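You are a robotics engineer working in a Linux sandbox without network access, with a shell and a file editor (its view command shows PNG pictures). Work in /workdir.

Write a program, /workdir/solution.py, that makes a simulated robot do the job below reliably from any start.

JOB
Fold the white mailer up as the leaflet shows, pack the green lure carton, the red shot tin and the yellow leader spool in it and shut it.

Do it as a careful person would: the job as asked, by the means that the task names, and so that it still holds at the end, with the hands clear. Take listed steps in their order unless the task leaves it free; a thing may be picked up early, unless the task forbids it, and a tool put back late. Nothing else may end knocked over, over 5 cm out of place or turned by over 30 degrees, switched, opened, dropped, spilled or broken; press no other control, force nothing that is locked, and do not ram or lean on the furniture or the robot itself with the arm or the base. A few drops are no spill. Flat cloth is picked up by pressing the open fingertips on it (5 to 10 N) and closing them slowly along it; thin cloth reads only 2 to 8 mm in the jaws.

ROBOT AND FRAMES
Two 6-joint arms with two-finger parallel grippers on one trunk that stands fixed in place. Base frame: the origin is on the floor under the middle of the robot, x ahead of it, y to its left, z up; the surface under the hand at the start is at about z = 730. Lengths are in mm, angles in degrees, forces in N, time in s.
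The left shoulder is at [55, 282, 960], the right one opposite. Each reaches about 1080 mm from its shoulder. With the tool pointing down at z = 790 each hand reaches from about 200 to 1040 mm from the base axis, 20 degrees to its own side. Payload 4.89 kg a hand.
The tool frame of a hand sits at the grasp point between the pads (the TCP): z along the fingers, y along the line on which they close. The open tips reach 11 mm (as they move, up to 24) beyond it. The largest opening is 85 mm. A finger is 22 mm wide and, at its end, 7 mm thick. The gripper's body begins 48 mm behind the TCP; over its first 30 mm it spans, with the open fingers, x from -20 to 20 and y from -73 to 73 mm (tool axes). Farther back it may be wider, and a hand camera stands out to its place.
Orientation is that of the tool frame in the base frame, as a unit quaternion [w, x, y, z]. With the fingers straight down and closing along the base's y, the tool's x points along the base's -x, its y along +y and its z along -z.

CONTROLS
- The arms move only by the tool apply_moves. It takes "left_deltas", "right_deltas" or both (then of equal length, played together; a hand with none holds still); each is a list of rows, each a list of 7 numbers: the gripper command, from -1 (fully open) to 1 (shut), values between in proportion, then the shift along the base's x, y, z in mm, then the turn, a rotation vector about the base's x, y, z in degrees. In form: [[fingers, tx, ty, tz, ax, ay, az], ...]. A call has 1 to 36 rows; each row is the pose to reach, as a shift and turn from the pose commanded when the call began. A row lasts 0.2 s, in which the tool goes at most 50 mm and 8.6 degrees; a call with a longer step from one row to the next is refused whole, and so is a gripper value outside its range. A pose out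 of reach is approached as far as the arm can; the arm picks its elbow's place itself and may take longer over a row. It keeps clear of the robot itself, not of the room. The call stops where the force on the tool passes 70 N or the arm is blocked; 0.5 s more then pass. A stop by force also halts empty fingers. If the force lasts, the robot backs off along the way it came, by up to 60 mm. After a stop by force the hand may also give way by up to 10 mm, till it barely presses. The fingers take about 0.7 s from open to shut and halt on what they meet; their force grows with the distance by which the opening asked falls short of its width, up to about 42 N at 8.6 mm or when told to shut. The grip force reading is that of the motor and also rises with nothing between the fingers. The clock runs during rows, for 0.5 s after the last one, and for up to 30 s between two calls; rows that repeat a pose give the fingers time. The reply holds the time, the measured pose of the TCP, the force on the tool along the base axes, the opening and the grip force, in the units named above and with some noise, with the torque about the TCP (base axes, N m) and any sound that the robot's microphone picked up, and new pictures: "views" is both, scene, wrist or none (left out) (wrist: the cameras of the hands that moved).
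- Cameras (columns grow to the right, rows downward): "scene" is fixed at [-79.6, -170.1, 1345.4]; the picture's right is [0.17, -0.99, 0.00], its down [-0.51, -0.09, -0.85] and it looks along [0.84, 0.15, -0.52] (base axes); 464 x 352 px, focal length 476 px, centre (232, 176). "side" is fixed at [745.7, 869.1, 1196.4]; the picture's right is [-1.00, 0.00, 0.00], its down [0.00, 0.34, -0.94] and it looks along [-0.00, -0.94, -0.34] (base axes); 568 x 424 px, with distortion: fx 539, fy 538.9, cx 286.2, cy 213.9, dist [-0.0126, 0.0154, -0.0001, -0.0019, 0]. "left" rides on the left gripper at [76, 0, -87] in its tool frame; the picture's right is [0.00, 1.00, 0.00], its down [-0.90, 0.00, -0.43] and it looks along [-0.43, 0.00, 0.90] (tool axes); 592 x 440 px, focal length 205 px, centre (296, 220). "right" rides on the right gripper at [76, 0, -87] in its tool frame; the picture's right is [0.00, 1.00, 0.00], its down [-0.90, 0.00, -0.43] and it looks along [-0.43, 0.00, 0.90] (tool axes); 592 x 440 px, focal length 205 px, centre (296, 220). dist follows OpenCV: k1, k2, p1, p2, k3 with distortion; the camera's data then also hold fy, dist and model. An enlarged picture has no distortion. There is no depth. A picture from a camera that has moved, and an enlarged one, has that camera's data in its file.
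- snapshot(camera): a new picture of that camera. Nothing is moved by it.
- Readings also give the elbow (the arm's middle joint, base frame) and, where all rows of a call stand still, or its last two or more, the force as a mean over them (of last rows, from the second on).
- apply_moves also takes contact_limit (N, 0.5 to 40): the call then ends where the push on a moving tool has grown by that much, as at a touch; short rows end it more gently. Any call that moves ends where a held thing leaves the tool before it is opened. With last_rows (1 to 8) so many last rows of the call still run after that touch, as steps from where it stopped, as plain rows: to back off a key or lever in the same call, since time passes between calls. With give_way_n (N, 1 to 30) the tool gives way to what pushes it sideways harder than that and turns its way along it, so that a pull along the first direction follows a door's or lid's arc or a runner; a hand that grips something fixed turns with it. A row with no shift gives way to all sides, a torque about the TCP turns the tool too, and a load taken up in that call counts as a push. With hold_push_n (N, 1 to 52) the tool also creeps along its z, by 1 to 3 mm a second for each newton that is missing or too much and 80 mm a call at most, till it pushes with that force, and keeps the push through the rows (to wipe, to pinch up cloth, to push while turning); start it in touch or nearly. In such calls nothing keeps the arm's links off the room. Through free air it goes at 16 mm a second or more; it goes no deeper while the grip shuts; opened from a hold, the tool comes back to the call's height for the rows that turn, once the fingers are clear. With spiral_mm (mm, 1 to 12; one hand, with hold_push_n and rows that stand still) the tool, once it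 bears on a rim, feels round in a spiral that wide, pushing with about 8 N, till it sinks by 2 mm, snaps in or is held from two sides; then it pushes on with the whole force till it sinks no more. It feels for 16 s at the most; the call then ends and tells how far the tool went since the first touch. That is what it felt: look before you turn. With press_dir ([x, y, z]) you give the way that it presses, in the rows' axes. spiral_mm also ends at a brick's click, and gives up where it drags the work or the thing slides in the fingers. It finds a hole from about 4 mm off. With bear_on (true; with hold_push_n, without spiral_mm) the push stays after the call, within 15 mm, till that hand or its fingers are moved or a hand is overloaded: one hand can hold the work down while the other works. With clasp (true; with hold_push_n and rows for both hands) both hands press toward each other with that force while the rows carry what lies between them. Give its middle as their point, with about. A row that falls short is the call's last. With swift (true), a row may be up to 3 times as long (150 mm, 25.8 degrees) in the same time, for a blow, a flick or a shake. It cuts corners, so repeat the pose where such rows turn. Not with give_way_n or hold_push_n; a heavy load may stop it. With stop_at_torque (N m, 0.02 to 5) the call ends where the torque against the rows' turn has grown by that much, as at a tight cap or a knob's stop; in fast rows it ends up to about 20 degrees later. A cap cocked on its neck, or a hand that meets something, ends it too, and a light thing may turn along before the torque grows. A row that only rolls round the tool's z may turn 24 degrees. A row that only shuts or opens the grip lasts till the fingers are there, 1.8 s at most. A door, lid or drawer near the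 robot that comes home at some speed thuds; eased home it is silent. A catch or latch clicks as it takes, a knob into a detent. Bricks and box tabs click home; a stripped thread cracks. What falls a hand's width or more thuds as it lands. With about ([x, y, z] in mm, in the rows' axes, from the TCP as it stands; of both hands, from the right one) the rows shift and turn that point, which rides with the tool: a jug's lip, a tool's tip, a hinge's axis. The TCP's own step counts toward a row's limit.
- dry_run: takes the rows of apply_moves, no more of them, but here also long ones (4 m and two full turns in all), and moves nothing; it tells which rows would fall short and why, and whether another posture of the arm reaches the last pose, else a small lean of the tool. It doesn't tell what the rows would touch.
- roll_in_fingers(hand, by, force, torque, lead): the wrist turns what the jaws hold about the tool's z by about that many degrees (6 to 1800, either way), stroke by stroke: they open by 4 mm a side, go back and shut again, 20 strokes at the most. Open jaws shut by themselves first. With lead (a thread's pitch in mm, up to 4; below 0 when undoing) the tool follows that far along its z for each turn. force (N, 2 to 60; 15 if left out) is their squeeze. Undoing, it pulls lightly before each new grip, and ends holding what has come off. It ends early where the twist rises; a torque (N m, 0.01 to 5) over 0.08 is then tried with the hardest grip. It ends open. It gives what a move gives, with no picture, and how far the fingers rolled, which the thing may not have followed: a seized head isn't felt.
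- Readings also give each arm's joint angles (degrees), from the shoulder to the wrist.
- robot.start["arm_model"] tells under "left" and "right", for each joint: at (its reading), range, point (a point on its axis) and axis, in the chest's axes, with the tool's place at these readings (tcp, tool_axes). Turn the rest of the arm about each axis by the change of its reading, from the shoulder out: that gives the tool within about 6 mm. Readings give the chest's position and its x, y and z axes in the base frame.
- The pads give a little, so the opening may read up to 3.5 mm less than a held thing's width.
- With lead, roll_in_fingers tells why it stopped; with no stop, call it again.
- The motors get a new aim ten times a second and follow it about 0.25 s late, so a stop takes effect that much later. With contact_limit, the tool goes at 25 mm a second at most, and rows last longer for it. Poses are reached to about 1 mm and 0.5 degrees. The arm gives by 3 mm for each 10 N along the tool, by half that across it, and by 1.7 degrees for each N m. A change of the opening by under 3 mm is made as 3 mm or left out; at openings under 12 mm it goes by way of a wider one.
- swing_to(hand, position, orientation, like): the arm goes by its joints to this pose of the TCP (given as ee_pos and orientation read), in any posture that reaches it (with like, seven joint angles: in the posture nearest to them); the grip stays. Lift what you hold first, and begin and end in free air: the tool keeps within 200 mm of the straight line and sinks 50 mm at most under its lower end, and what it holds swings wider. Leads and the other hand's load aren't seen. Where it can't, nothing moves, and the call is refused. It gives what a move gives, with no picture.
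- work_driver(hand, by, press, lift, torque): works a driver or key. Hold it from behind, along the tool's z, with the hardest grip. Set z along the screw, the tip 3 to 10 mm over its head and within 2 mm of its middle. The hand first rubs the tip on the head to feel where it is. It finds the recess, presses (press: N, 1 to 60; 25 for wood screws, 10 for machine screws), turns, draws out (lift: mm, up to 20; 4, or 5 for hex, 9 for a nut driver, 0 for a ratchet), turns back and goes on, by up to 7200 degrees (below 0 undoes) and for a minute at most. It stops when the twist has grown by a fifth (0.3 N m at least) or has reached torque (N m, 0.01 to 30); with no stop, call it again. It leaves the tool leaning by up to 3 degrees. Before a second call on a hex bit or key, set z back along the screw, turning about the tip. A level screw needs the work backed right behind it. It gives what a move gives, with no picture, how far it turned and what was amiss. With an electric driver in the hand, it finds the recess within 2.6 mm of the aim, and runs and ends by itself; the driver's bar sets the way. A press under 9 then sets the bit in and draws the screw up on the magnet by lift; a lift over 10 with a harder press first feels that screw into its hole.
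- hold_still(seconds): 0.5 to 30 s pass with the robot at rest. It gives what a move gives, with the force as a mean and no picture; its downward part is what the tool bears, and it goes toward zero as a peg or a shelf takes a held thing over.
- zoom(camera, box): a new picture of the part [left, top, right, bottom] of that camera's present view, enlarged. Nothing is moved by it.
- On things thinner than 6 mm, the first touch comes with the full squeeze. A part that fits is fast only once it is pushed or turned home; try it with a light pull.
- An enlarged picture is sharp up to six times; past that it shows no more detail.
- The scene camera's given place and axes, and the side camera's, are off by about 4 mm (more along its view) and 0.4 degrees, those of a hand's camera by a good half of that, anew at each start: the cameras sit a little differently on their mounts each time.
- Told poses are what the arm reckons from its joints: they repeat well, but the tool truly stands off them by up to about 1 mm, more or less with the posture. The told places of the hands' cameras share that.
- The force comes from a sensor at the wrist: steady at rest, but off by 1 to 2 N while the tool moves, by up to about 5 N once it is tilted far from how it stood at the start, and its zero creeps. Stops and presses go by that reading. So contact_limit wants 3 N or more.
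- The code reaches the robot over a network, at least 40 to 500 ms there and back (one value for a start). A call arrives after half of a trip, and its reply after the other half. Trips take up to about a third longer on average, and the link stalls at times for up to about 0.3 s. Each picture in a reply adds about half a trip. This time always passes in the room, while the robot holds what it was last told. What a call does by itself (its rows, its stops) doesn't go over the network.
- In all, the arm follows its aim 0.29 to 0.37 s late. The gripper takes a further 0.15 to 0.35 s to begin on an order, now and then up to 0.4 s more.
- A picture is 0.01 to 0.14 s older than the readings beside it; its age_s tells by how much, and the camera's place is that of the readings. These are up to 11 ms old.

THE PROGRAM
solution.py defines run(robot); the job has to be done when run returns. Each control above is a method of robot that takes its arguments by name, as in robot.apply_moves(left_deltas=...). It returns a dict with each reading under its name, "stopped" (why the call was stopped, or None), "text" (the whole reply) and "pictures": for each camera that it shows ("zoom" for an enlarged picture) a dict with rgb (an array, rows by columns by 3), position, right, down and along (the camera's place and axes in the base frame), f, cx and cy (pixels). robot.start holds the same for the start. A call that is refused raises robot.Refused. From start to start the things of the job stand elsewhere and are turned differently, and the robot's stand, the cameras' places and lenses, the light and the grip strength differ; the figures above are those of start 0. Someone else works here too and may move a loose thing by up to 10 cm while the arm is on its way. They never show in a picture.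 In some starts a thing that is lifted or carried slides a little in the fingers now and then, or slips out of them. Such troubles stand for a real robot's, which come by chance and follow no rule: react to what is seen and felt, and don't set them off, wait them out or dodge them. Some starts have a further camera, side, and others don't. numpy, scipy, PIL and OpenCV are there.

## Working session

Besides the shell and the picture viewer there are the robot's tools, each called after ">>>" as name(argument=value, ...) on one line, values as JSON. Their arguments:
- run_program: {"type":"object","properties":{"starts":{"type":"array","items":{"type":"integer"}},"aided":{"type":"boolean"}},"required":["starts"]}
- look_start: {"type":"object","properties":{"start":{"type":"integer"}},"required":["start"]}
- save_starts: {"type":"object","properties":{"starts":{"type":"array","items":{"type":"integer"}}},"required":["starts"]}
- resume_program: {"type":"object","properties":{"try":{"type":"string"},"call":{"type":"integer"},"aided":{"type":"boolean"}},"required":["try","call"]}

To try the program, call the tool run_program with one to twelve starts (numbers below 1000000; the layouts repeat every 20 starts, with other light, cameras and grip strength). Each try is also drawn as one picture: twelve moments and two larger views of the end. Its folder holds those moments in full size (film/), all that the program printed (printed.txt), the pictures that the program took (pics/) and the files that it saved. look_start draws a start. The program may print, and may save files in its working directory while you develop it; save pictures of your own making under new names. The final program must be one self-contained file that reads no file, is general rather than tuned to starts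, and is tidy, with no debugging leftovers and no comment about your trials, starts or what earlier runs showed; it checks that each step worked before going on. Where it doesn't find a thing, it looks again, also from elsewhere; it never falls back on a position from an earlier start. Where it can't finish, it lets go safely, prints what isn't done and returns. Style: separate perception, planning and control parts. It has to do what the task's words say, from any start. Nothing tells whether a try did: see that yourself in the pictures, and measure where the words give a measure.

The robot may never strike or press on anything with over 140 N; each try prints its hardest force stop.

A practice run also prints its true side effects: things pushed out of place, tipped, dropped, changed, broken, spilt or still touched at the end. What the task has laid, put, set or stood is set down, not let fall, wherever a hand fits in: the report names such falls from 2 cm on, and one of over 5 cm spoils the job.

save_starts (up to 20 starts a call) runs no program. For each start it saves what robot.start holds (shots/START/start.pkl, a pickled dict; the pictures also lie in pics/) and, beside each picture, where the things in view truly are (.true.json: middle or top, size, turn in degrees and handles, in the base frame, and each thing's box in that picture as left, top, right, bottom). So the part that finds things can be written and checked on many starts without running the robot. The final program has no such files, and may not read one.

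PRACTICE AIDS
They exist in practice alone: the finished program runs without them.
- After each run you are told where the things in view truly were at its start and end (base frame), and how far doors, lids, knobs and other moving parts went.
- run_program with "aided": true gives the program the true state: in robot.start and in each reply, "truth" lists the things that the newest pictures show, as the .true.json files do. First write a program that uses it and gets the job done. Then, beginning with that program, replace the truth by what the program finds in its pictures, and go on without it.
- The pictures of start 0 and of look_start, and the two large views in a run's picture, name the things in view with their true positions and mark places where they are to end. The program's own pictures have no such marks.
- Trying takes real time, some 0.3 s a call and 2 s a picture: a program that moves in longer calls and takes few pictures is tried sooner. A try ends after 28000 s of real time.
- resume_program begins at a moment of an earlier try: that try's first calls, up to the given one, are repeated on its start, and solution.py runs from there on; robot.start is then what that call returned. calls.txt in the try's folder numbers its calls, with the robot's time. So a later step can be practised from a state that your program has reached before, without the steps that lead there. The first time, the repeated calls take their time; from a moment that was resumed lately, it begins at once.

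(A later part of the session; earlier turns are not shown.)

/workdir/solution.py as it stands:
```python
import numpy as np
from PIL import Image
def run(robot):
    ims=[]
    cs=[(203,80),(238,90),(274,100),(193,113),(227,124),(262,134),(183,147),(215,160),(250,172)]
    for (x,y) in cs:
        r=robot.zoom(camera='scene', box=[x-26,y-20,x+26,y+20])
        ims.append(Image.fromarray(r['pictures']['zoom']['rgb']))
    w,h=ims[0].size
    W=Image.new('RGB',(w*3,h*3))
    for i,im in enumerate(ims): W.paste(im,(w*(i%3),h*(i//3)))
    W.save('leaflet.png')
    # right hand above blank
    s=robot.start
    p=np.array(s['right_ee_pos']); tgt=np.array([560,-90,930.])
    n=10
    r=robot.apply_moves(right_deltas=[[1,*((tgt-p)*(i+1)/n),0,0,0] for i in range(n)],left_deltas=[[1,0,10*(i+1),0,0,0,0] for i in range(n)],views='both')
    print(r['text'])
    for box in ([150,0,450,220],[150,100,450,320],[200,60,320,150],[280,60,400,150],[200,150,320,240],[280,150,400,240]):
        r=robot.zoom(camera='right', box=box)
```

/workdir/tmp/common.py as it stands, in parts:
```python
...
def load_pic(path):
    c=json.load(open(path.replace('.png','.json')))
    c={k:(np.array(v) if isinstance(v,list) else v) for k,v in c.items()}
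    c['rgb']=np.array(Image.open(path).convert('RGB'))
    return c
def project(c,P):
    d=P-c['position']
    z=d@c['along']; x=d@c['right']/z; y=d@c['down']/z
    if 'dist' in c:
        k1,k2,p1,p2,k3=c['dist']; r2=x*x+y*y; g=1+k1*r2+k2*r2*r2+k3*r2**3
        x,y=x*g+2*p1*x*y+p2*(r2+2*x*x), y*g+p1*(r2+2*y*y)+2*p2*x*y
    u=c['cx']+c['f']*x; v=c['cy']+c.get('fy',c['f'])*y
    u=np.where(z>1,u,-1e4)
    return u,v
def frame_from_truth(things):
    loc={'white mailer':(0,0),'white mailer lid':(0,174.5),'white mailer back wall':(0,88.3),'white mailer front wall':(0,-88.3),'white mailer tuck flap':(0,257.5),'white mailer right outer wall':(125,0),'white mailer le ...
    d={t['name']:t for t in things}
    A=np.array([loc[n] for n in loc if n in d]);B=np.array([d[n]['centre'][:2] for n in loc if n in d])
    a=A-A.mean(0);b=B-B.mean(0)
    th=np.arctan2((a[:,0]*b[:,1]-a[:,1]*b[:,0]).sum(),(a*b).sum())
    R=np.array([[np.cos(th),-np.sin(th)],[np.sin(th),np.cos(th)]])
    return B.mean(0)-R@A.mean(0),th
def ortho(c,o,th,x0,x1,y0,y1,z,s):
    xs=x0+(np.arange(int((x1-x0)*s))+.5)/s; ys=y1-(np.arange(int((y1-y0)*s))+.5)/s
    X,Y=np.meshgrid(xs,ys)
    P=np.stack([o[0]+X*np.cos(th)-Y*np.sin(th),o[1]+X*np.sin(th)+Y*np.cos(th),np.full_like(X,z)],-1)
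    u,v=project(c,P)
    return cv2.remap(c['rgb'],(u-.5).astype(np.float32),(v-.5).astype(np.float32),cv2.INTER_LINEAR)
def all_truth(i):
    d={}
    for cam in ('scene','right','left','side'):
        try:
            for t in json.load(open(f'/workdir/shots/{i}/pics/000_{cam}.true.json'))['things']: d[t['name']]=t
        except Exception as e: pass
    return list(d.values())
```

View /workdir/tmp/orthos.png

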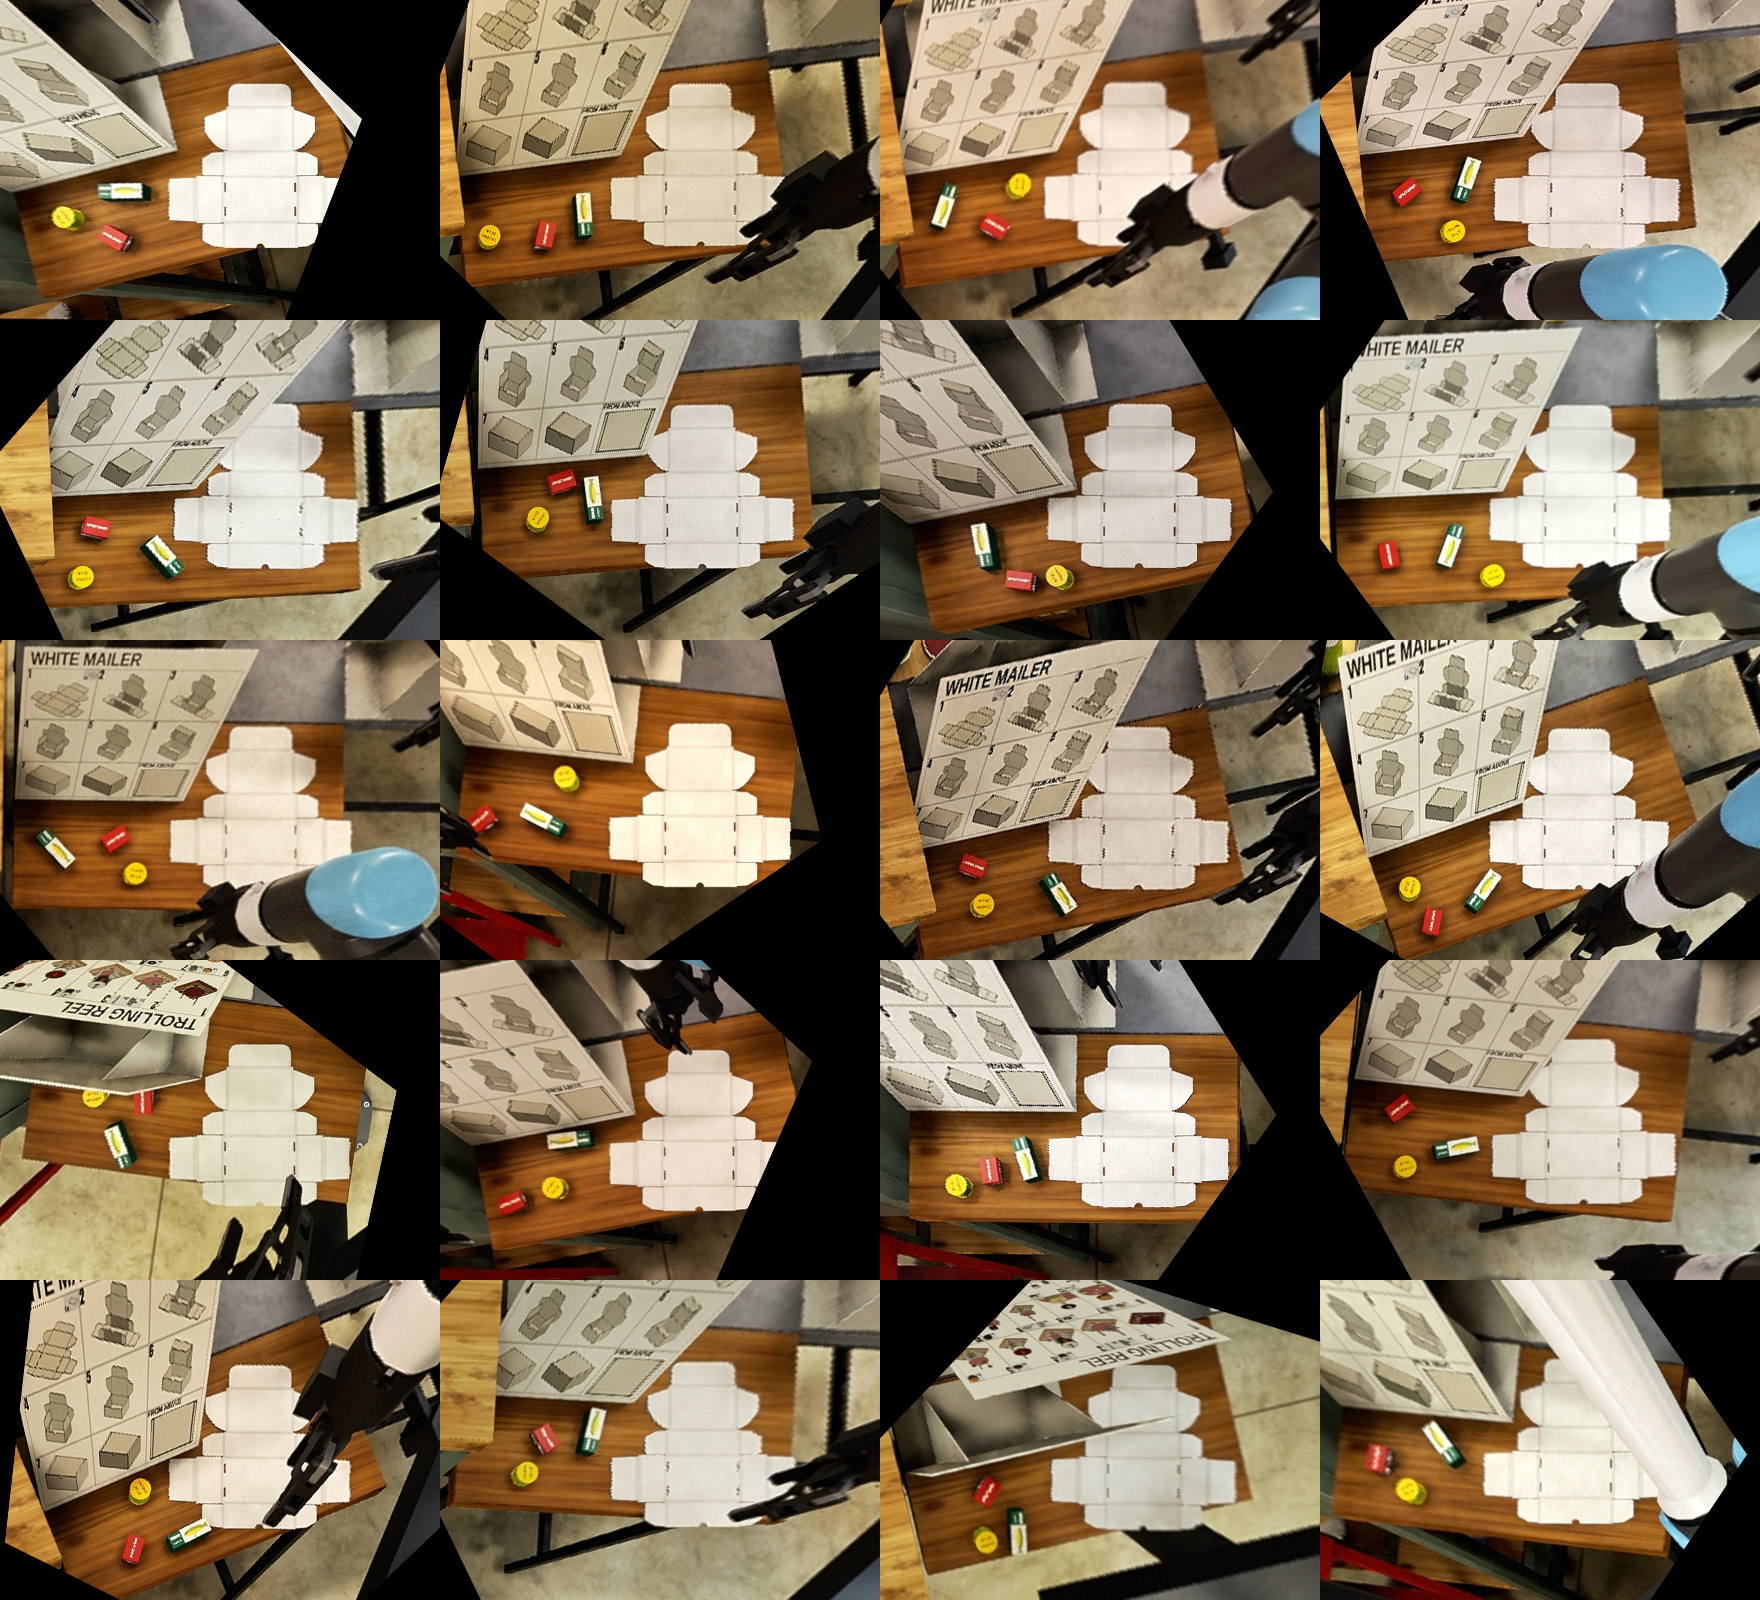

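```bash
cd /workdir; cat > tmp/o3.py <<'E'
import sys; sys.path.insert(0,'tmp')
from common import *
T=all_truth(6); o,th=frame_from_truth(T)
c=load_pic('runs/003_start6/pics/011_right.png')
x0,x1,y0,y1,s=-20,250,-135,300,3
im=ortho(c,o,th,x0,x1,y0,y1,732.5,s)
c=load_pic('runs/003_start6/pics/012_zoom.png')
im2=ortho(c,o,th,x0,x1,y0,y1,732.5,s)
m=im2.sum(-1)>0
im[m]=im2[m]
im=im.copy()
for x in range(x0,x1,10):
    col=(0,0,255) if x%50==0 else (120,200,255)
    ov=im.copy(); cv2.line(ov,(int((x-x0)*s),0),(int((x-x0)*s),im.shape[0]),col,1); im=cv2.addWeighted(ov,.35,im,.65,0)
    if x%50==0: cv2.putText(im,str(x),(int((x-x0)*s),12),0,.45,(0,255,255))
for y in range(-130,y1,10):
    col=(0,0,255) if y%50==0 else (120,200,255)
    ov=im.copy(); cv2.line(ov,(0,int((y1-y)*s)),(im.shape[1],int((y1-y)*s)),col,1); im=cv2.addWeighted(ov,.35,im,.65,0)
    if y%50==0: cv2.putText(im,str(y),(im.shape[1]-40,int((y1-y)*s)),0,.45,(0,255,255))
Image.fromarray(im).save('tmp/o.png')
E
python3 tmp/o3.py
```

```text
(no output)
```

View /workdir/tmp/o.png

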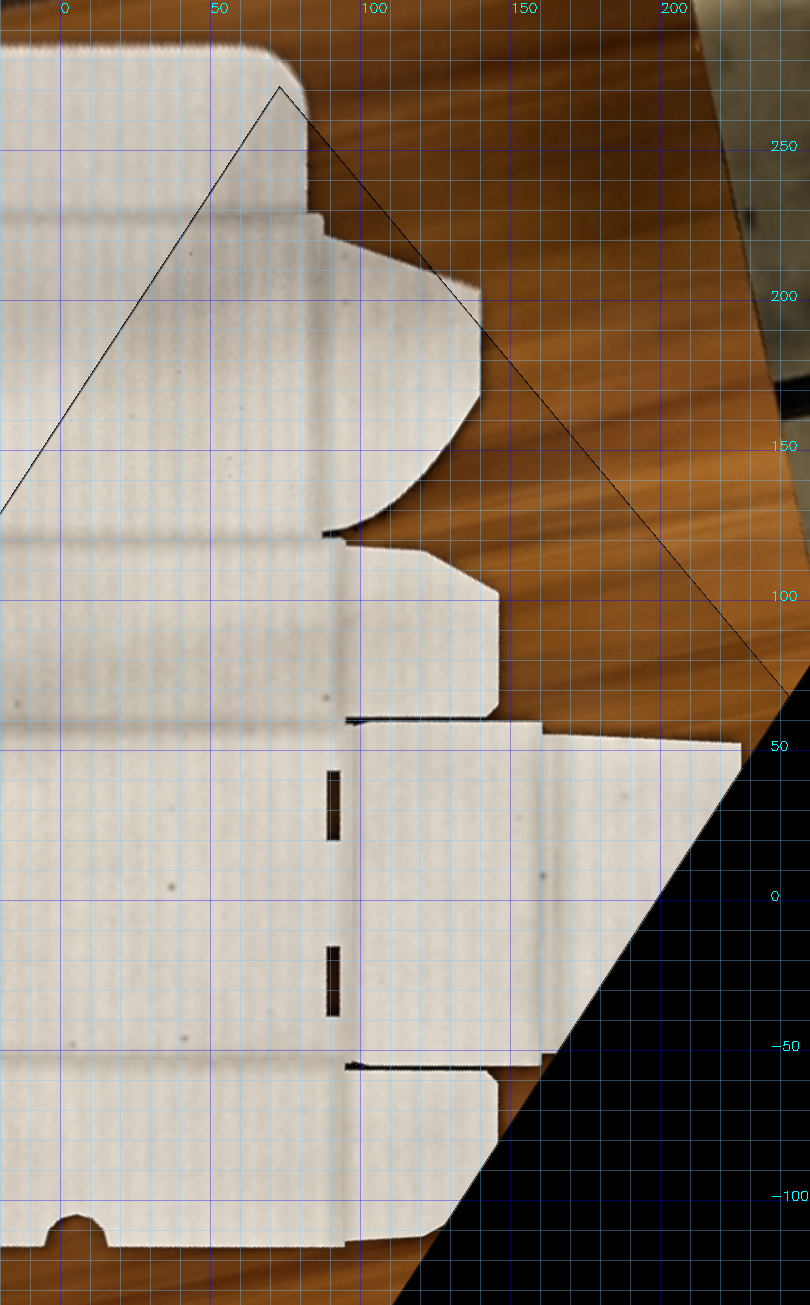

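```bash
cd /workdir; mkdir -p dev; cat > dev/lib.py <<'E'
import numpy as np, cv2, json
from scipy.spatial.transform import Rotation as Rot
from PIL import Image
np.set_printoptions(precision=1, suppress=True, linewidth=200)
def A(*a): return np.array(a,float)
def unit(v): v=np.asarray(v,float); return v/np.linalg.norm(v)
def rot(axis,deg): return Rot.from_rotvec(unit(axis)*np.radians(deg)).as_matrix()
def quat2R(q): return Rot.from_quat([q[1],q[2],q[3],q[0]]).as_matrix()
X,Y,Z=np.eye(3)
TIP=24.0
def tool(xdir,lean=0,toward=None):
    """fingers down, camera on side xdir; then body leans by `lean` deg toward horizontal direction `toward`"""
    x=unit(xdir); z=-Z; R=np.column_stack([x,np.cross(z,x),z])
    if lean: R=rot(np.cross(Z,toward),lean)@R
    return R
def hd(deg): return A(np.cos(np.radians(deg)),np.sin(np.radians(deg)),0)
class Rig:
    def __init__(s,robot):
        s.robot=robot; s.last=robot.start; s.cmd={}; s.grip={}; s.n=0; s.tiles=[]
        for h in ('left','right'):
            s.cmd[h]=s.meas_base(h); s.grip[h]=float(np.clip(1-2*robot.start[h+'_grip_width']/85,-1,1))
            if s.grip[h]>0.9: s.grip[h]=1.
        s.o=np.zeros(3); s.F=np.eye(3)
    def set_frame(s,o,th): s.o=np.array([o[0],o[1],730.]); s.F=rot(Z,np.degrees(th))
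    def meas_base(s,h): return np.array(s.last[h+'_ee_pos'],float),quat2R(s.last[h+'_orientation'])
    def to_local(s,pr): p,R=pr; return s.F.T@(p+R[:,2]*TIP-s.o), s.F.T@R
    def to_base(s,p,R): Rb=s.F@R; return s.F@p+s.o-Rb[:,2]*TIP,Rb
    def meas(s,h): return s.to_local(s.meas_base(h))
    def pose(s,h): return s.to_local(s.cmd[h])
    def force(s,h): return s.F.T@np.array(s.last[h+'_wrist_force'])
    def go(s,left=None,right=None,step=40,ang=8,**kw):
        """waypoints (tip, R, grip); None keeps the value. Both lists have equal length or one is missing."""
        ways={h:w for h,w in (('left',left),('right',right)) if w is not None}
        ways={h:([w] if isinstance(w,tuple) else list(w)) for h,w in ways.items()}
        n=max(len(w) for w in ways.values())
        cur={h:(*s.pose(h),s.grip[h]) for h in ways}; rows={h:[] for h in ways}
        for i in range(n):
            nxt={};k=1
            for h,w in ways.items():
                t=list(w[min(i,len(w)-1)]); t+= [None]*(3-len(t))
                t=[c if v is None else v for v,c in zip(t,cur[h])]; t[0]=np.array(t[0],float); nxt[h]=t
                rv=Rot.from_matrix(t[1]@cur[h][1].T).as_rotvec()
                d=np.linalg.norm(t[0]-cur[h][0])+TIP*np.linalg.norm(rv)*.3
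                k=max(k,int(np.ceil(d/step-1e-6)),int(np.ceil(np.degrees(np.linalg.norm(rv))/ang-1e-6)))
            for h,t in nxt.items():
                rv=Rot.from_matrix(t[1]@cur[h][1].T).as_rotvec()
                for j in range(1,k+1):
                    f=j/k
                    rows[h].append((*s.to_base(cur[h][0]+(t[0]-cur[h][0])*f,Rot.from_rotvec(rv*f).as_matrix()@cur[h][1]),t[2]))
                cur[h]=t
        N=len(next(iter(rows.values())))
        for a in range(0,N,36):
            args={}
            for h,r in rows.items():
                p0,R0=s.cmd[h]
                args[h+'_deltas']=[[float(g),*map(float,p-p0),*map(float,np.degrees(Rot.from_matrix(R@R0.T).as_rotvec()))] for p,R,g in r[a:a+36]]
            s.last=s.robot.apply_moves(**args,**kw); s.n+=1
            for h,r in rows.items():
                p,R,g=r[a:a+36][-1]; s.cmd[h]=(p,R); s.grip[h]=g
            if s.last['stopped']:
                print('  STOP',s.last['stopped'])
                for h in rows: s.cmd[h]=s.meas_base(h)
                return s.last['stopped']
        for h in rows:
            e=np.linalg.norm(s.meas_base(h)[0]-s.cmd[h][0])
            if e>8: print('  SHORT',h,round(e,1),[l for l in s.last['text'].split('\n') if not l.startswith(('left_','right_','chest','time','left joints','right joints','truth'))])
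    def extra(s): return [l[:300] for l in s.last['text'].split('\n') if not l.startswith(('left_','right_','chest','time','left joints','right joints','truth'))]
    def rep(s,tag,*hands):
        out=f'{tag} t={s.last["time_s"]}'
        for h in hands or ('left','right'):
            out+=f' | {h[0]} tip{s.meas(h)[0]} err{s.meas(h)[0]-s.pose(h)[0]} F{s.force(h)} w{s.last[h+"_grip_width"]}'
        print(out,*s.extra())
    def project(s,c,P):
        d=s.F@P+s.o-c['position']; z=d@c['along']
        return c['cx']+c['f']*(d@c['right'])/z, c['cy']+c['f']*(d@c['down'])/z, z
    def shot(s,tag,P=(0,0,40),r=170,cams=('scene','side')):
        for cam in cams:
            c=s.cams[cam]; u,v,z=s.project(c,A(*P)); h,w=c['shape'][:2]
            hw=r*c['f']/z; hh=hw*h/w
            u=min(max(u,hw),w-hw); v=min(max(v,hh),h-hh)
            rep=s.robot.zoom(camera=cam,box=[int(u-hw),int(v-hh),int(u+hw),int(v+hh)]); s.n+=1
            s.tile(tag,rep['pictures']['zoom']['rgb'])
            s.note(rep)
        s.angles(tag)
    def tile(s,tag,rgb):
        im=cv2.resize(np.array(rgb),(464,352),interpolation=cv2.INTER_AREA)
        cv2.putText(im,tag,(4,18),0,.6,(0,0,0),4); cv2.putText(im,tag,(4,18),0,.6,(0,255,255),1)
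        s.tiles.append(im); k=min(len(s.tiles),s.cols); t=s.tiles+[np.zeros_like(im)]*(-len(s.tiles)%k)
        Image.fromarray(np.vstack([np.hstack(t[i:i+k]) for i in range(0,len(t),k)])).save('sheet.jpg',quality=88)
    cols=4
    def note(s,rep):
        if not hasattr(s,'truth'): s.truth={}
        for t in rep.get('truth',[]): s.truth[t['name']]=(t,s.n)
    def angles(s,tag):
        o=[]
        for n,(t,k) in sorted(s.truth.items()):
            if s.n-k>2: continue
            if 'now' in t and abs(t['now'])>0.5: o.append(''.join(w[0] for w in n.split()[2:]).upper()+('id' if n.endswith('lid') else '')+f'={t["now"]:.0f}')
            if n=='white mailer': o.append(f"M{s.F.T@(np.array(t['centre'])-s.o)} yaw{(t['yaw']-np.degrees(np.arctan2(s.F[1,0],s.F[0,0]))+180)%360-180:.0f} tilt{t['tilt']}")
        print('   ',tag,' '.join(o))
def frame_from_truth(things):
    loc={'white mailer':(0,0),'white mailer lid':(0,174.5),'white mailer back wall':(0,88.2),'white mailer front wall':(0,-88),'white mailer tuck flap':(0,257.3),'white mailer right outer wall':(125,0),'white mailer left outer wall':(-125,0),'white mailer right inner wall':(194.2,0),'white mailer left inner wall':(-194.2,0),'white mailer right wall top':(160,0),'white mailer left wall top':(-160,0),'white mailer right back ear':(115,86.6),'white mailer left back ear':(-115,86.6),'white mailer right lid wing':(105.3,174.8),'white mailer left lid wing':(-105.3,174.8)}
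    d={t['name']:t for t in things}
    P=np.array([loc[n] for n in loc if n in d]);B=np.array([d[n]['centre'][:2] for n in loc if n in d])
    a=P-P.mean(0);b=B-B.mean(0)
    th=np.arctan2((a[:,0]*b[:,1]-a[:,1]*b[:,0]).sum(),(a*b).sum())
    R=np.array([[np.cos(th),-np.sin(th)],[np.sin(th),np.cos(th)]])
    return B.mean(0)-R@P.mean(0),th
def make(robot,start):
    s=Rig(robot); d=STARTS[start]; s.set_frame(d['o'],d['th'])
    s.cams={k:{kk:(np.array(vv) if isinstance(vv,list) else vv) for kk,vv in v.items()} for k,v in d['cams'].items()}
    s.note(robot.start)
    return s
E
cat > dev/mkstarts.py <<'E'
import sys; sys.path.insert(0,'tmp')
from common import *
out={}
for i in range(20):
    o,th=frame_from_truth(all_truth(i)); cams={}
    for cam in ('scene','side'):
        c=load_pic(f'shots/{i}/pics/000_{cam}.png')
        cams[cam]={k:(c[k].tolist() if hasattr(c[k],'tolist') else c[k]) for k in ('position','right','down','along','f','cx','cy')}; cams[cam]['shape']=c['rgb'].shape
    out[i]={'o':o.round(2).tolist(),'th':float(th),'cams':cams}
open('dev/starts.py','w').write('STARTS='+repr(out)+'\n')
for i in range(20):
    o,th=out[i]['o'],out[i]['th'];R=np.array([[np.cos(th),-np.sin(th)],[np.sin(th),np.cos(th)]])
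    print(i,[(R.T@(np.array(out[i]['cams'][c]['position'][:2])-o)).round().tolist()+[out[i]['cams'][c]['position'][2]] for c in ('scene','side')])
E
python3 dev/mkstarts.py
cat > b.sh <<'E'
#!/bin/bash
cat dev/starts.py dev/lib.py "$@" > solution.py; python3 -m py_compile solution.py
E
chmod +x b.sh
cat > dev/e1.py <<'E'
def run(robot):
    s=make(robot,6)
    RH=tool(hd(0),25,hd(30)); LH=tool(hd(-90))
    s.go(left=((0,-135,120),LH,1),right=((45,10,120),RH,1))
    s.rep('above')
    s.go(left=((-30,-135,15),),right=((45,10,25),))
    s.go(right=((45,10,-5),),contact_limit=4,step=3); s.rep('touch R','right')
    p=s.pose('right')[0]
    s.go(right=(p-Z*5,)); s.rep('press R','right')
    s.go(left=((-30,-135,-5),),contact_limit=4,step=3); s.rep('touch L')
    z=s.meas('left')[0][2]
    s.go(left=((-30,-135,z+0.8),)); s.rep('hover L')
    s.go(left=((-30,-120,z+0.8),),contact_limit=4,step=2); s.rep('edge')
    s.shot('edge',(0,-80,20),120)
    p=s.pose('left')[0]
    for a in (5,12,25,45,70,90):
        q=p+A(0,62*(1-np.cos(np.radians(a)))+0.5,62*np.sin(np.radians(a))*(1 if a<20 else 0.7))
        s.go(left=(q,),step=3); s.rep(f'a{a}'); s.note(s.last); s.angles('nopic')
        if a in (12,45,90): s.shot(f'a{a}',(0,-80,20),120,cams=('scene',))
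    s.go(left=(q-Y*60,),step=5); s.rep('back'); s.shot('released',(0,-80,20),120)
E
./b.sh dev/e1.py
```

```text
0 [[579.0, -305.0, 1345.4], [-663.0, -774.0, 1196.4]]
1 [[-747.0, -570.0, 1452.9], [565.0, -414.0, 1185.4]]
2 [[-951.0, -635.0, 1708.1], [-1543.0, -768.0, 1535.4]]
3 [[-794.0, -278.0, 1531.5], [-960.0, -951.0, 1257.4]]
4 [[-945.0, -411.0, 1365.1], [-1044.0, -993.0, 1185.5]]
5 [[-602.0, -534.0, 1462.7], [472.0, -529.0, 1230.4]]
6 [[498.0, -514.0, 1382.1], [-778.0, -721.0, 1178.6]]
7 [[-703.0, -417.0, 1633.8], [-1167.0, -881.0, 1225.3]]
8 [[-667.0, -329.0, 1660.4], [-1180.0, -783.0, 1288.5]]
9 [[172.0, -491.0, 1477.9], [-1010.0, -304.0, 1138.3]]
10 [[-964.0, -684.0, 1716.1], [-682.0, -839.0, 1057.3]]
11 [[-544.0, -630.0, 1516.8], [661.0, -323.0, 1282.3]]
12 [[190.0, 640.0, 1393.3], [-1028.0, -66.0, 1152.5]]
13 [[399.0, -252.0, 1540.7], [-1117.0, -802.0, 1120.4]]
14 [[376.0, -425.0, 1474.3], [-964.0, -441.0, 1125.6]]
15 [[-738.0, -275.0, 1568.5], [-1178.0, -649.0, 1330.0]]
16 [[-481.0, -704.0, 1472.4], [-1138.0, -1242.0, 1536.0]]
17 [[-1187.0, -432.0, 1525.9], [-1491.0, -966.0, 1189.5]]
18 [[-816.0, 456.0, 1490.3], [490.0, -314.0, 1490.3]]
19 [[659.0, -633.0, 1532.4], [-1195.0, -612.0, 1373.9]]
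```

>>> run_program(starts=[6], aided=true)

```text
start 6: the program ran to its end; ended at 37 s after 21 calls; force stops 0; side effects: order box is still touched; picture: runs/004_start6/film.png
truly, at the start (base frame, mm): white mailer middle [536.0, -49.0, 731.0], turned -147.0 degrees; green lure carton middle [803.0, 215.0, 738.0], turned -46.0 degrees; white mailer inside top [538.0, -52.0, 733.0], turned -147.0 degrees; red shot tin middle [685.0, 237.0, 738.0], turned -153.0 degrees; yellow leader spool middle [613.0, 178.0, 738.0], turned 153.0 degrees; white mailer lid middle [631.0, -195.0, 731.0], turned to -0.0 degrees (shut 90.0, open 0.0); white mailer right lid wing middle [543.0, -253.0, 731.0], turned to 0.0 degrees (shut 90.0, open 0.0); white mailer back wall middle [584.0, -123.0, 731.0], turned to -0.0 degrees (shut 90.0, open 0.0); white mailer right back ear middle [487.0, -184.0, 731.0], turned to 0.0 degrees (shut 90.0, open 0.0); white mailer tuck flap middle [677.0, -265.0, 731.0], turned to -0.0 degrees (shut 90.0, open 0.0); white mailer left lid wing middle [720.0, -138.0, 731.0], turned to 0.0 degrees (shut 90.0, open 0.0); white mailer right outer wall middle [431.0, -117.0, 731.0], turned to -0.0 degrees (shut 90.0, open 0.0); white mailer left back ear middle [680.0, -59.0, 731.0], turned to 0.0 degrees (shut 90.0, open 0.0); white mailer right wall top middle [402.0, -136.0, 731.0], turned to 0.0 degrees (shut 90.0, open 0.0); white mailer right inner wall middle [374.0, -155.0, 731.0], turned to 0.0 degrees (shut 90.0, open 0.0); white mailer left outer wall middle [641.0, 19.0, 731.0], turned to -0.0 degrees (shut 90.0, open 0.0)
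truly, at the end (base frame, mm): white mailer middle [539.0, -54.0, 731.0], turned -148.0 degrees; green lure carton middle [803.0, 215.0, 738.0], turned -46.0 degrees; white mailer inside top [541.0, -58.0, 733.0], turned -148.0 degrees; red shot tin middle [685.0, 237.0, 738.0], turned -153.0 degrees; yellow leader spool middle [613.0, 178.0, 738.0], turned 153.0 degrees; white mailer right outer wall middle [432.0, -120.0, 731.0], turned to -0.0 degrees (shut 90.0, open 0.0); white mailer front wall middle [492.0, 20.0, 731.0], turned to 0.0 degrees (shut 90.0, open 0.0); white mailer back wall middle [585.0, -129.0, 731.0], turned to -0.0 degrees (shut 90.0, open 0.0); white mailer right back ear middle [486.0, -188.0, 732.0], turned to 0.0 degrees (shut 90.0, open 0.0); white mailer right wall top middle [403.0, -138.0, 731.0], turned to -0.0 degrees (shut 90.0, open 0.0); white mailer left front ear middle [591.0, 80.0, 732.0], turned to 0.0 degrees (shut 90.0, open 0.0); white mailer right front ear middle [395.0, -41.0, 732.0], turned to 0.0 degrees (shut 90.0, open 0.0); white mailer right inner wall middle [374.0, -156.0, 731.0], turned to 0.0 degrees (shut 90.0, open 0.0); white mailer lid middle [630.0, -203.0, 731.0], turned to 0.0 degrees (shut 90.0, open 0.0); white mailer right lid wing middle [541.0, -258.0, 732.0], turned to 0.0 degrees (shut 90.0, open 0.0); white mailer left outer wall middle [645.0, 11.0, 732.0], turned to 0.0 degrees (shut 90.0, open 0.0)
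truly, parts that move: white mailer lid turns from 90 (shut) to 0 (open) degrees: -0 at the start, -0 to -0 on the way, 0 at the end; white mailer right lid wing turns from 90 (shut) to 0 (open) degrees: 0 at the start, 0 to 0 on the way, 0 at the end; white mailer back wall turns from 90 (shut) to 0 (open) degrees: -0 at the start, -0 to -0 on the way, -0 at the end; white mailer right back ear turns from 90 (shut) to 0 (open) degrees: 0 at the start, 0 to 0 on the way, 0 at the end; white mailer tuck flap turns from 90 (shut) to 0 (open) degrees: -0 at the start, -0 to -0 on the way, -0 at the end; white mailer left lid wing turns from 90 (shut) to 0 (open) degrees: 0 at the start, 0 to 0 on the way, 0 at the end; white mailer right outer wall turns from 90 (shut) to 0 (open) degrees: -0 at the start, -0 to -0 on the way, -0 at the end; white mailer left back ear turns from 90 (shut) to 0 (open) degrees: 0 at the start, 0 to 0 on the way, 0 at the end
he force on the tool changed by as much as was asked; the commanded pose now lies on the row's line, as far along as the tool got
touch L t=10.9 | l tip[ -29.5 -135.7   -0.1] err[0. 0. 0.] F[-0.1  0.3  0.5] w0.0 | r tip[45.1 10.3  7. ] err[0.5 0.1 4.9] F[-0.1 -0.4  2.3] w0.0 stopped in row 7 (left hand): the force on the tool changed by as much as was asked; the commanded pose now lies on the row's line, as far along as the tool got
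hover L t=12.2 | l tip[ -30.3 -135.2    1. ] err[-0.3 -0.2  0.3] F[-0.7 -0.1  0. ] w0.0 | r tip[45.1  9.9  7.2] err[ 0.5 -0.3  5.1] F[ 0.3 -0.6  2. ] w0.0
  STOP stopped in row 7 (left hand): the force on the tool changed by as much as was asked; the commanded pose now lies on the row's line, as far along as the tool got
edge t=14.6 | l tip[ -29.9 -126.1    0.3] err[0. 0. 0.] F[-0.6 -0.4 -0.1] w0.0 | r tip[45.2 10.1  7.6] err[ 0.6 -0.1  5.5] F[-0.2 -0.7  0.2] w0.0 stopped in row 7 (left hand): the force on the tool changed by as much as was asked; the commanded pose now lies on the row's line, as far along as the tool got
    edge M[0.4 5.8 1. ] yaw-1 tilt0
a5 t=17.7 | l tip[ -30.7 -125.     5.6] err[-0.8  0.4 -0.1] F[-0.4  0.1 -0.7] w0.0 | r tip[45.  10.2  7.7] err[0.4 0.  5.6] F[ 0.1 -0.7 -0.2] w0.0
    nopic M[0.4 5.8 1. ] yaw-1 tilt0
a12 t=19.5 | l tip[ -30.2 -124.4   13.9] err[-0.3 -0.1  0.7] F[-0.1 -0.4 -0.4] w0.0 | r tip[45.2 10.3  7.7] err[0.5 0.1 5.6] F[-0.3 -0.6 -0.2] w0.0
    nopic M[0.4 5.8 1. ] yaw-1 tilt0
    a12 M[0.4 5.8 1. ] yaw-1 tilt0
a25 t=22.0 | l tip[ -30.5 -119.8   19.1] err[-0.6 -0.   0.5] F[-0.3 -0.9 -0.5] w0.0 | r tip[45.  10.2  7.7] err[0.4 0.1 5.6] F[-0.  -0.9  0.3] w0.0
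    nopic M[0.4 5.8 1. ] yaw-1 tilt0
a45 t=24.3 | l tip[ -30.2 -107.8   31. ] err[-0.3 -0.4  0. ] F[-0.3 -1.  -0.1] w0.0 | r tip[45.  10.2  7.7] err[0.4 0.  5.6] F[-0.4 -0.4 -0.2] w0.0
    nopic M[0.4 5.8 1. ] yaw-1 tilt0
    a45 M[0.4 5.8 1. ] yaw-1 tilt0
a70 t=28.0 | l tip[-30.3 -85.2  41.7] err[-0.3 -0.4  0.6] F[-0.4 -0.9  0. ] w0.0 | r tip[45.  10.2  7.7] err[0.4 0.1 5.6] F[-0.3 -0.9  0.1] w0.0
    nopic M[0.4 5.8 1. ] yaw-1 tilt0
a90 t=30.7 | l tip[-30.2 -63.7  44. ] err[-0.3 -0.   0.3] F[-0.4 -0.7 -0.7] w0.0 | r tip[45.  10.2  7.7] err[0.4 0.1 5.6] F[-0.3 -0.5  0. ] w0.0
    nopic M[0.4 5.8 1. ] yaw-1 tilt0
    a90 M[0.4 5.8 1. ] yaw-1 tilt0
back t=34.9 | l tip[ -30.6 -123.3   44.3] err[-0.7  0.3  0.6] F[ 0.2 -0.1 -0.1] w0.0 | r tip[45.1 10.3  7.6] err[0.5 0.1 5.5] F[-0.3 -0.3  0. ] w0.0
    released M[0.4 5.8 1. ] yaw-1 tilt0
```

```bash
cd /workdir; head -c 2500 runs/004_start6/printed.txt; cat runs/004_start6/calls.txt | head -12
```

```text
above t=2.6 | l tip[   0.7 -134.9  120.1] err[0.7 0.1 0.1] F[-0.5 -0.   0.1] w0.0 | r tip[ 45.4   9.8 120.2] err[ 0.4 -0.2  0.2] F[ 0.1 -0.1  0. ] w0.0
  STOP stopped in row 8 (right hand): the force on the tool changed by as much as was asked; the commanded pose now lies on the row's line, as far along as the tool got
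touch R t=7.2 | r tip[44.6 10.2  7. ] err[0. 0. 0.] F[-0.1 -0.3  0.9] w0.0 stopped in row 8 (right hand): the force on the tool changed by as much as was asked; the commanded pose now lies on the row's line, as far along as the tool got
press R t=8.5 | r tip[44.8 10.3  6.5] err[0.2 0.1 4.4] F[-1.4  0.3 11.1] w0.0
  STOP stopped in row 7 (left hand): the force on the tool changed by as much as was asked; the commanded pose now lies on the row's line, as far along as the tool got
touch L t=10.9 | l tip[ -29.5 -135.7   -0.1] err[0. 0. 0.] F[-0.1  0.3  0.5] w0.0 | r tip[45.1 10.3  7. ] err[0.5 0.1 4.9] F[-0.1 -0.4  2.3] w0.0 stopped in row 7 (left hand): the force on the tool changed by as much as was asked; the commanded pose now lies on the row's line, as far along as the tool got
hover L t=12.2 | l tip[ -30.3 -135.2    1. ] err[-0.3 -0.2  0.3] F[-0.7 -0.1  0. ] w0.0 | r tip[45.1  9.9  7.2] err[ 0.5 -0.3  5.1] F[ 0.3 -0.6  2. ] w0.0
  STOP stopped in row 7 (left hand): the force on the tool changed by as much as was asked; the commanded pose now lies on the row's line, as far along as the tool got
edge t=14.6 | l tip[ -29.9 -126.1    0.3] err[0. 0. 0.] F[-0.6 -0.4 -0.1] w0.0 | r tip[45.2 10.1  7.6] err[ 0.6 -0.1  5.5] F[-0.2 -0.7  0.2] w0.0 stopped in row 7 (left hand): the force on the tool changed by as much as was asked; the commanded pose now lies on the row's line, as far along as the tool got
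    edge M[0.4 5.8 1. ] yaw-1 tilt0
a5 t=17.7 | l tip[ -30.7 -125.     5.6] err[-0.8  0.4 -0.1] F[-0.4  0.1 -0.7] w0.0 | r tip[45.  10.2  7.7] err[0.4 0.  5.6] F[ 0.1 -0.7 -0.2] w0.0
    nopic M[0.4 5.8 1. ] yaw-1 tilt0
a12 t=19.5 | l tip[ -30.2 -124.4   13.9] err[-0.3 -0.1  0.7] F[-0.1 -0.4 -0.4] w0.0 | r tip[45.2 10.3  7.7] err[0.5 0.1 5.6] F[-0.3 -0.6 -0.2] w0.0
    nopic M[0.4 5.8 1. ] yaw-1 tilt0
    a12 M[0.4 5.8 1. ] yaw-1 tilt0
a25 t=22.0 | l tip[ -30.5 -119.8   19.1] err[-0.6 -0.   0.5] F[-0.3 -0.9 -0.5] w0.0 | r tip[45.  10.2  7.7] err[0.4 0.1 5.6] F[-0.  -0.9  0.3] w0.0
    nopic M[0.4 5.8 1. ] yaw-1 tilt0
a45 t=24.3 | l tip[ -30.2 -107.8   31. ] err[-0.3 -0.4  0. ] F[-0.3 -1.  -0.1] w0.0 | r tip[45.  10.2  7.7] err[0.4 0.  5.6] F[-0.4 -01 2.6 s apply_moves
2 4.3 s apply_moves
3 7.2 s apply_moves
4 8.5 s apply_moves
5 10.9 s apply_moves
6 12.2 s apply_moves
7 14.6 s apply_moves
8 15.1 s zoom
9 15.8 s zoom
10 17.7 s apply_moves
11 19.5 s apply_moves
12 20.1 s zoom
```

View /workdir/runs/004_start6/sheet.jpg

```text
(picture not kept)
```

```bash
cd /workdir; python3 - <<'E'
import re
s=open('dev/lib.py').read()
s=s.replace("print('  STOP',s.last['stopped'])","pass")
s=s.replace("return [l[:300] for l","return [l.replace('the force on the tool changed by as much as was asked; the commanded pose now lies on the row\\'s line, as far along as the tool got','TOUCH')[:400] for l")
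s=s.replace("""    def extra(s):""","""    def bear(s,h,n=20,rows=5):
        s.last=s.robot.apply_moves(**{h+'_deltas':[[s.grip[h],0,0,0,0,0,0]]*rows},hold_push_n=n,bear_on=True,press_dir=[0,0,-1]); s.n+=1
        s.cmd[h]=s.meas_base(h)
    def extra(s):""")
open('dev/lib.py','w').write(s)
E
cat > dev/e1.py <<'E'
def run(robot):
    s=make(robot,6)
    RH=tool(hd(0),25,hd(30)); LH=tool(hd(-90))
    s.go(left=((0,-135,120),LH,1),right=((45,10,120),RH,1))
    s.go(left=((-30,-138,8),),right=((45,10,12),))
    s.bear('right',25,8); s.rep('press R','right')
    s.go(left=((-30,-138,-5),),contact_limit=4,step=3); s.rep('touch L')
    z=s.meas('left')[0][2]
    s.go(left=((-30,-138,z+0.5),)); s.rep('hover L')
    s.go(left=((-30,-120,z+0.5),),contact_limit=4,step=1); s.rep('edge')
    s.shot('edge',(0,-80,20),120,cams=('side',))
    p=s.pose('left')[0]
    for a in (5,12,25,45,70,90):
        q=p+A(0,62*(1-np.cos(np.radians(a)))+1.5,62*np.sin(np.radians(a))*(1 if a<20 else 0.7))
        s.go(left=[(s.pose('left')[0]+Y*1.5*(a==5),),(q,)],step=3); s.rep(f'a{a}')
        if a in (5,12,45,90): s.shot(f'a{a}',(0,-80,20),120,cams=('side',))
    s.go(left=(q-Y*60,),step=5); s.rep('back'); s.shot('released',(0,-80,20),120)
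E
./b.sh dev/e1.py
```

```text
(no output)
```

>>> run_program(starts=[6], aided=true)

```text
start 6: the program ran to its end; ended at 37 s after 20 calls; force stops 0; side effects: order box is still touched; picture: runs/005_start6/film.png
truly, at the start (base frame, mm): white mailer middle [536.0, -49.0, 731.0], turned -147.0 degrees; green lure carton middle [803.0, 215.0, 738.0], turned -46.0 degrees; white mailer inside top [538.0, -52.0, 733.0], turned -147.0 degrees; red shot tin middle [685.0, 237.0, 738.0], turned -153.0 degrees; yellow leader spool middle [613.0, 178.0, 738.0], turned 153.0 degrees; white mailer lid middle [631.0, -195.0, 731.0], turned to -0.0 degrees (shut 90.0, open 0.0); white mailer right lid wing middle [543.0, -253.0, 731.0], turned to 0.0 degrees (shut 90.0, open 0.0); white mailer back wall middle [584.0, -123.0, 731.0], turned to -0.0 degrees (shut 90.0, open 0.0); white mailer right back ear middle [487.0, -184.0, 731.0], turned to 0.0 degrees (shut 90.0, open 0.0); white mailer tuck flap middle [677.0, -265.0, 731.0], turned to -0.0 degrees (shut 90.0, open 0.0); white mailer left lid wing middle [720.0, -138.0, 731.0], turned to 0.0 degrees (shut 90.0, open 0.0); white mailer right outer wall middle [431.0, -117.0, 731.0], turned to -0.0 degrees (shut 90.0, open 0.0); white mailer left back ear middle [680.0, -59.0, 731.0], turned to 0.0 degrees (shut 90.0, open 0.0); white mailer right wall top middle [402.0, -136.0, 731.0], turned to 0.0 degrees (shut 90.0, open 0.0); white mailer right inner wall middle [374.0, -155.0, 731.0], turned to 0.0 degrees (shut 90.0, open 0.0); white mailer left outer wall middle [641.0, 19.0, 731.0], turned to -0.0 degrees (shut 90.0, open 0.0)
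truly, at the end (base frame, mm): white mailer middle [537.0, -49.0, 731.0], turned -147.0 degrees; green lure carton middle [803.0, 215.0, 738.0], turned -46.0 degrees; white mailer inside top [539.0, -52.0, 733.0], turned -147.0 degrees; red shot tin middle [685.0, 237.0, 738.0], turned -153.0 degrees; yellow leader spool middle [613.0, 178.0, 738.0], turned 153.0 degrees; white mailer right outer wall middle [432.0, -117.0, 732.0], turned to 0.0 degrees (shut 90.0, open 0.0); white mailer front wall middle [489.0, 25.0, 732.0], turned to 1.2 degrees (shut 90.0, open 0.0); white mailer back wall middle [585.0, -123.0, 731.0], turned to 0.0 degrees (shut 90.0, open 0.0); white mailer right back ear middle [487.0, -184.0, 732.0], turned to 0.0 degrees (shut 90.0, open 0.0); white mailer right wall top middle [403.0, -136.0, 732.0], turned to -0.0 degrees (shut 90.0, open 0.0); white mailer left front ear middle [586.0, 86.0, 732.0], turned to -0.0 degrees (shut 90.0, open 0.0); white mailer right front ear middle [393.0, -39.0, 732.0], turned to 0.0 degrees (shut 90.0, open 0.0); white mailer right inner wall middle [374.0, -155.0, 732.0], turned to -0.0 degrees (shut 90.0, open 0.0); white mailer lid middle [632.0, -195.0, 732.0], turned to -0.0 degrees (shut 90.0, open 0.0); white mailer right lid wing middle [544.0, -253.0, 731.0], turned to 0.0 degrees (shut 90.0, open 0.0); white mailer left outer wall middle [641.0, 19.0, 731.0], turned to 0.0 degrees (shut 90.0, open 0.0)
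truly, parts that move: white mailer lid turns from 90 (shut) to 0 (open) degrees: -0 at the start, -0 to -0 on the way, -0 at the end; white mailer right lid wing turns from 90 (shut) to 0 (open) degrees: 0 at the start, 0 to 0 on the way, 0 at the end; white mailer back wall turns from 90 (shut) to 0 (open) degrees: -0 at the start, -0 to -0 on the way, 0 at the end; white mailer right back ear turns from 90 (shut) to 0 (open) degrees: 0 at the start, 0 to 0 on the way, 0 at the end; white mailer tuck flap turns from 90 (shut) to 0 (open) degrees: -0 at the start, -0 to -0 on the way, -0 at the end; white mailer left lid wing turns from 90 (shut) to 0 (open) degrees: 0 at the start, 0 to 0 on the way, 0 at the end; white mailer right outer wall turns from 90 (shut) to 0 (open) degrees: -0 at the start, -0 to -0 on the way, 0 at the end; white mailer left back ear turns from 90 (shut) to 0 (open) degrees: 0 at the start, 0 to 0 on the way, 0 at the end
press R t=7.2 | r tip[45.1  9.4  6.2] err[0. 0. 0.] F[ 3.7 -2.3 26. ] w0.0
touch L t=9.3 | l tip[ -29.8 -138.4    0. ] err[0. 0. 0.] F[ 0.  -0.1  0.2] w0.0 | r tip[45.1  9.4  6.2] err[-0.1  0.1  0. ] F[ 3.4 -2.6 26. ] w0.0 stopped in row 5 (left hand): TOUCH
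hover L t=10.8 | l tip[ -29.6 -137.3    0.5] err[0.4 0.7 0. ] F[ 0.4 -0.1  0.2] w0.0 | r tip[45.1  9.4  6.2] err[-0.1  0.1  0. ] F[ 3.5 -2.4 26.3] w0.0
edge t=14.0 | l tip[ -29.6 -130.3    0.9] err[0. 0. 0.] F[-0.1 -0.4  0.1] w0.0 | r tip[45.1  9.4  6.2] err[-0.1  0.1  0. ] F[ 3.6 -2.2 25.9] w0.0 stopped in row 11 (left hand): TOUCH
    edge M[ 0.2 -0.   1. ] yaw-0 tilt0
a5 t=16.6 | l tip[ -30.  -128.5    5.4] err[-0.4  0.  -0.9] F[-0.7 -0.3 -0.9] w0.0 | r tip[44.9  9.5  6.2] err[-0.2  0.1  0. ] F[ 3.3 -2.3 25.9] w0.0
    a5 M[ 0.2 -0.   1. ] yaw-0 tilt0 FW=1
a12 t=19.1 | l tip[ -29.9 -127.5   13.6] err[-0.4 -0.1 -0.2] F[ 0.1 -0.2  0. ] w0.0 | r tip[44.9  9.5  6.2] err[-0.2  0.1  0. ] F[ 3.4 -2.3 25.9] w0.0
    a12 M[ 0.2 -0.   1. ] yaw-0 tilt0 FW=1
a25 t=21.8 | l tip[ -30.3 -122.3   18.6] err[-0.7  0.7 -0.6] F[-0.3 -0.4  0. ] w0.0 | r tip[44.9  9.5  6.2] err[-0.2  0.1  0. ] F[ 3.2 -2.1 26.2] w0.0
a45 t=24.4 | l tip[ -30.1 -110.2   31. ] err[-0.5  0.4 -0.6] F[ 0.1 -0.4  0.3] w0.0 | r tip[44.9  9.6  6.2] err[-0.3  0.2 -0. ] F[ 2.9 -2.3 25.7] w0.0
    a45 M[-0.7  0.5  1. ] yaw-0 tilt0 FW=1
a70 t=28.2 | l tip[-29.6 -87.7  41.2] err[-0.   0.3 -0.5] F[-0.5 -1.   0.2] w0.0 | r tip[44.9  9.6  6.2] err[-0.3  0.2 -0. ] F[ 3.  -2.1 25.7] w0.0
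a90 t=31.2 | l tip[-29.9 -66.7  44. ] err[-0.3  0.  -0.3] F[-0.1 -0.9  0.1] w0.0 | r tip[44.9  9.6  6.2] err[-0.3  0.2 -0. ] F[ 3.  -2.5 25.7] w0.0
    a90 M[-0.7  0.5  1. ] yaw-0 tilt0 FW=1
back t=35.6 | l tip[ -30.2 -126.2   43.7] err[-0.6  0.6 -0.6] F[-0.5 -0.2  0.3] w0.0 | r tip[44.8  9.6  6.2] err[-0.4  0.3 -0. ] F[ 2.4 -1.9 25.9] w0.0
    released M[-0.7  0.5  1. ] yaw-0 tilt0 FW=1
```

```bash
cd /workdir; cat >> dev/lib.py <<'E'
def half_open(w): return w/2
def gcmd(w): return float(np.clip(1-2*w/85.,-1,1))
E
cat > dev/e1.py <<'E'
def run(robot):
    s=make(robot,6)
    RH=tool(hd(0),30,hd(30))
    s.go(left=((0,-135,120),tool(hd(-90)),1),right=((55,20,120),RH,1))
    s.go(right=((55,20,12),))
    s.bear('right',25,8); s.rep('press R','right')
    s.go(left=((-30,-138,30),))
    s.shot('tip',(-30,-138,45),45)
    def trial(name,R,g,off,push):
        # off: offset of the working edge from the closed-tip point, in tool axes
        d=R@off
        s.go(left=(A(-30,-128,50)-d,R,g)); s.go(left=(A(-30,-128,8)-d,))
        s.go(left=(A(-30,-128,-6)-d,),contact_limit=3,step=2)
        p=s.pose('left')[0]; print(name,'table at',p+d)
        s.go(left=(p+Y*20+Z*.3,),contact_limit=3,step=1); p=s.pose('left')[0]; print('edge at',p+d,s.extra())
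        s.shot(name,(-30,-118,15),45,cams=('side',))
        s.go(left=[(p+Y*.01,),(p+Y*.02,),(p+Y*.03,),(p+Y*.04,),(p+Z*15,)],step=1,hold_push_n=push,press_dir=list(s.F@Y)); s.rep(name,'left'); s.cmd['left']=s.meas_base('left')
        s.shot(name,(-30,-118,15),45,cams=('side',))
        s.go(left=(s.pose('left')[0]-Y*15,))
    trial('inner10',tool(hd(180),10,-Y),-1,A(0,0,-13)+42.5*tool(hd(180)).T@-Y,5)
    trial('outer0',tool(hd(180)),1,7*tool(hd(180)).T@Y,5)
    trial('side0',tool(hd(-90)),1,11*tool(hd(-90)).T@Y,5)
E
./b.sh dev/e1.py
```

```text
(no output)
```

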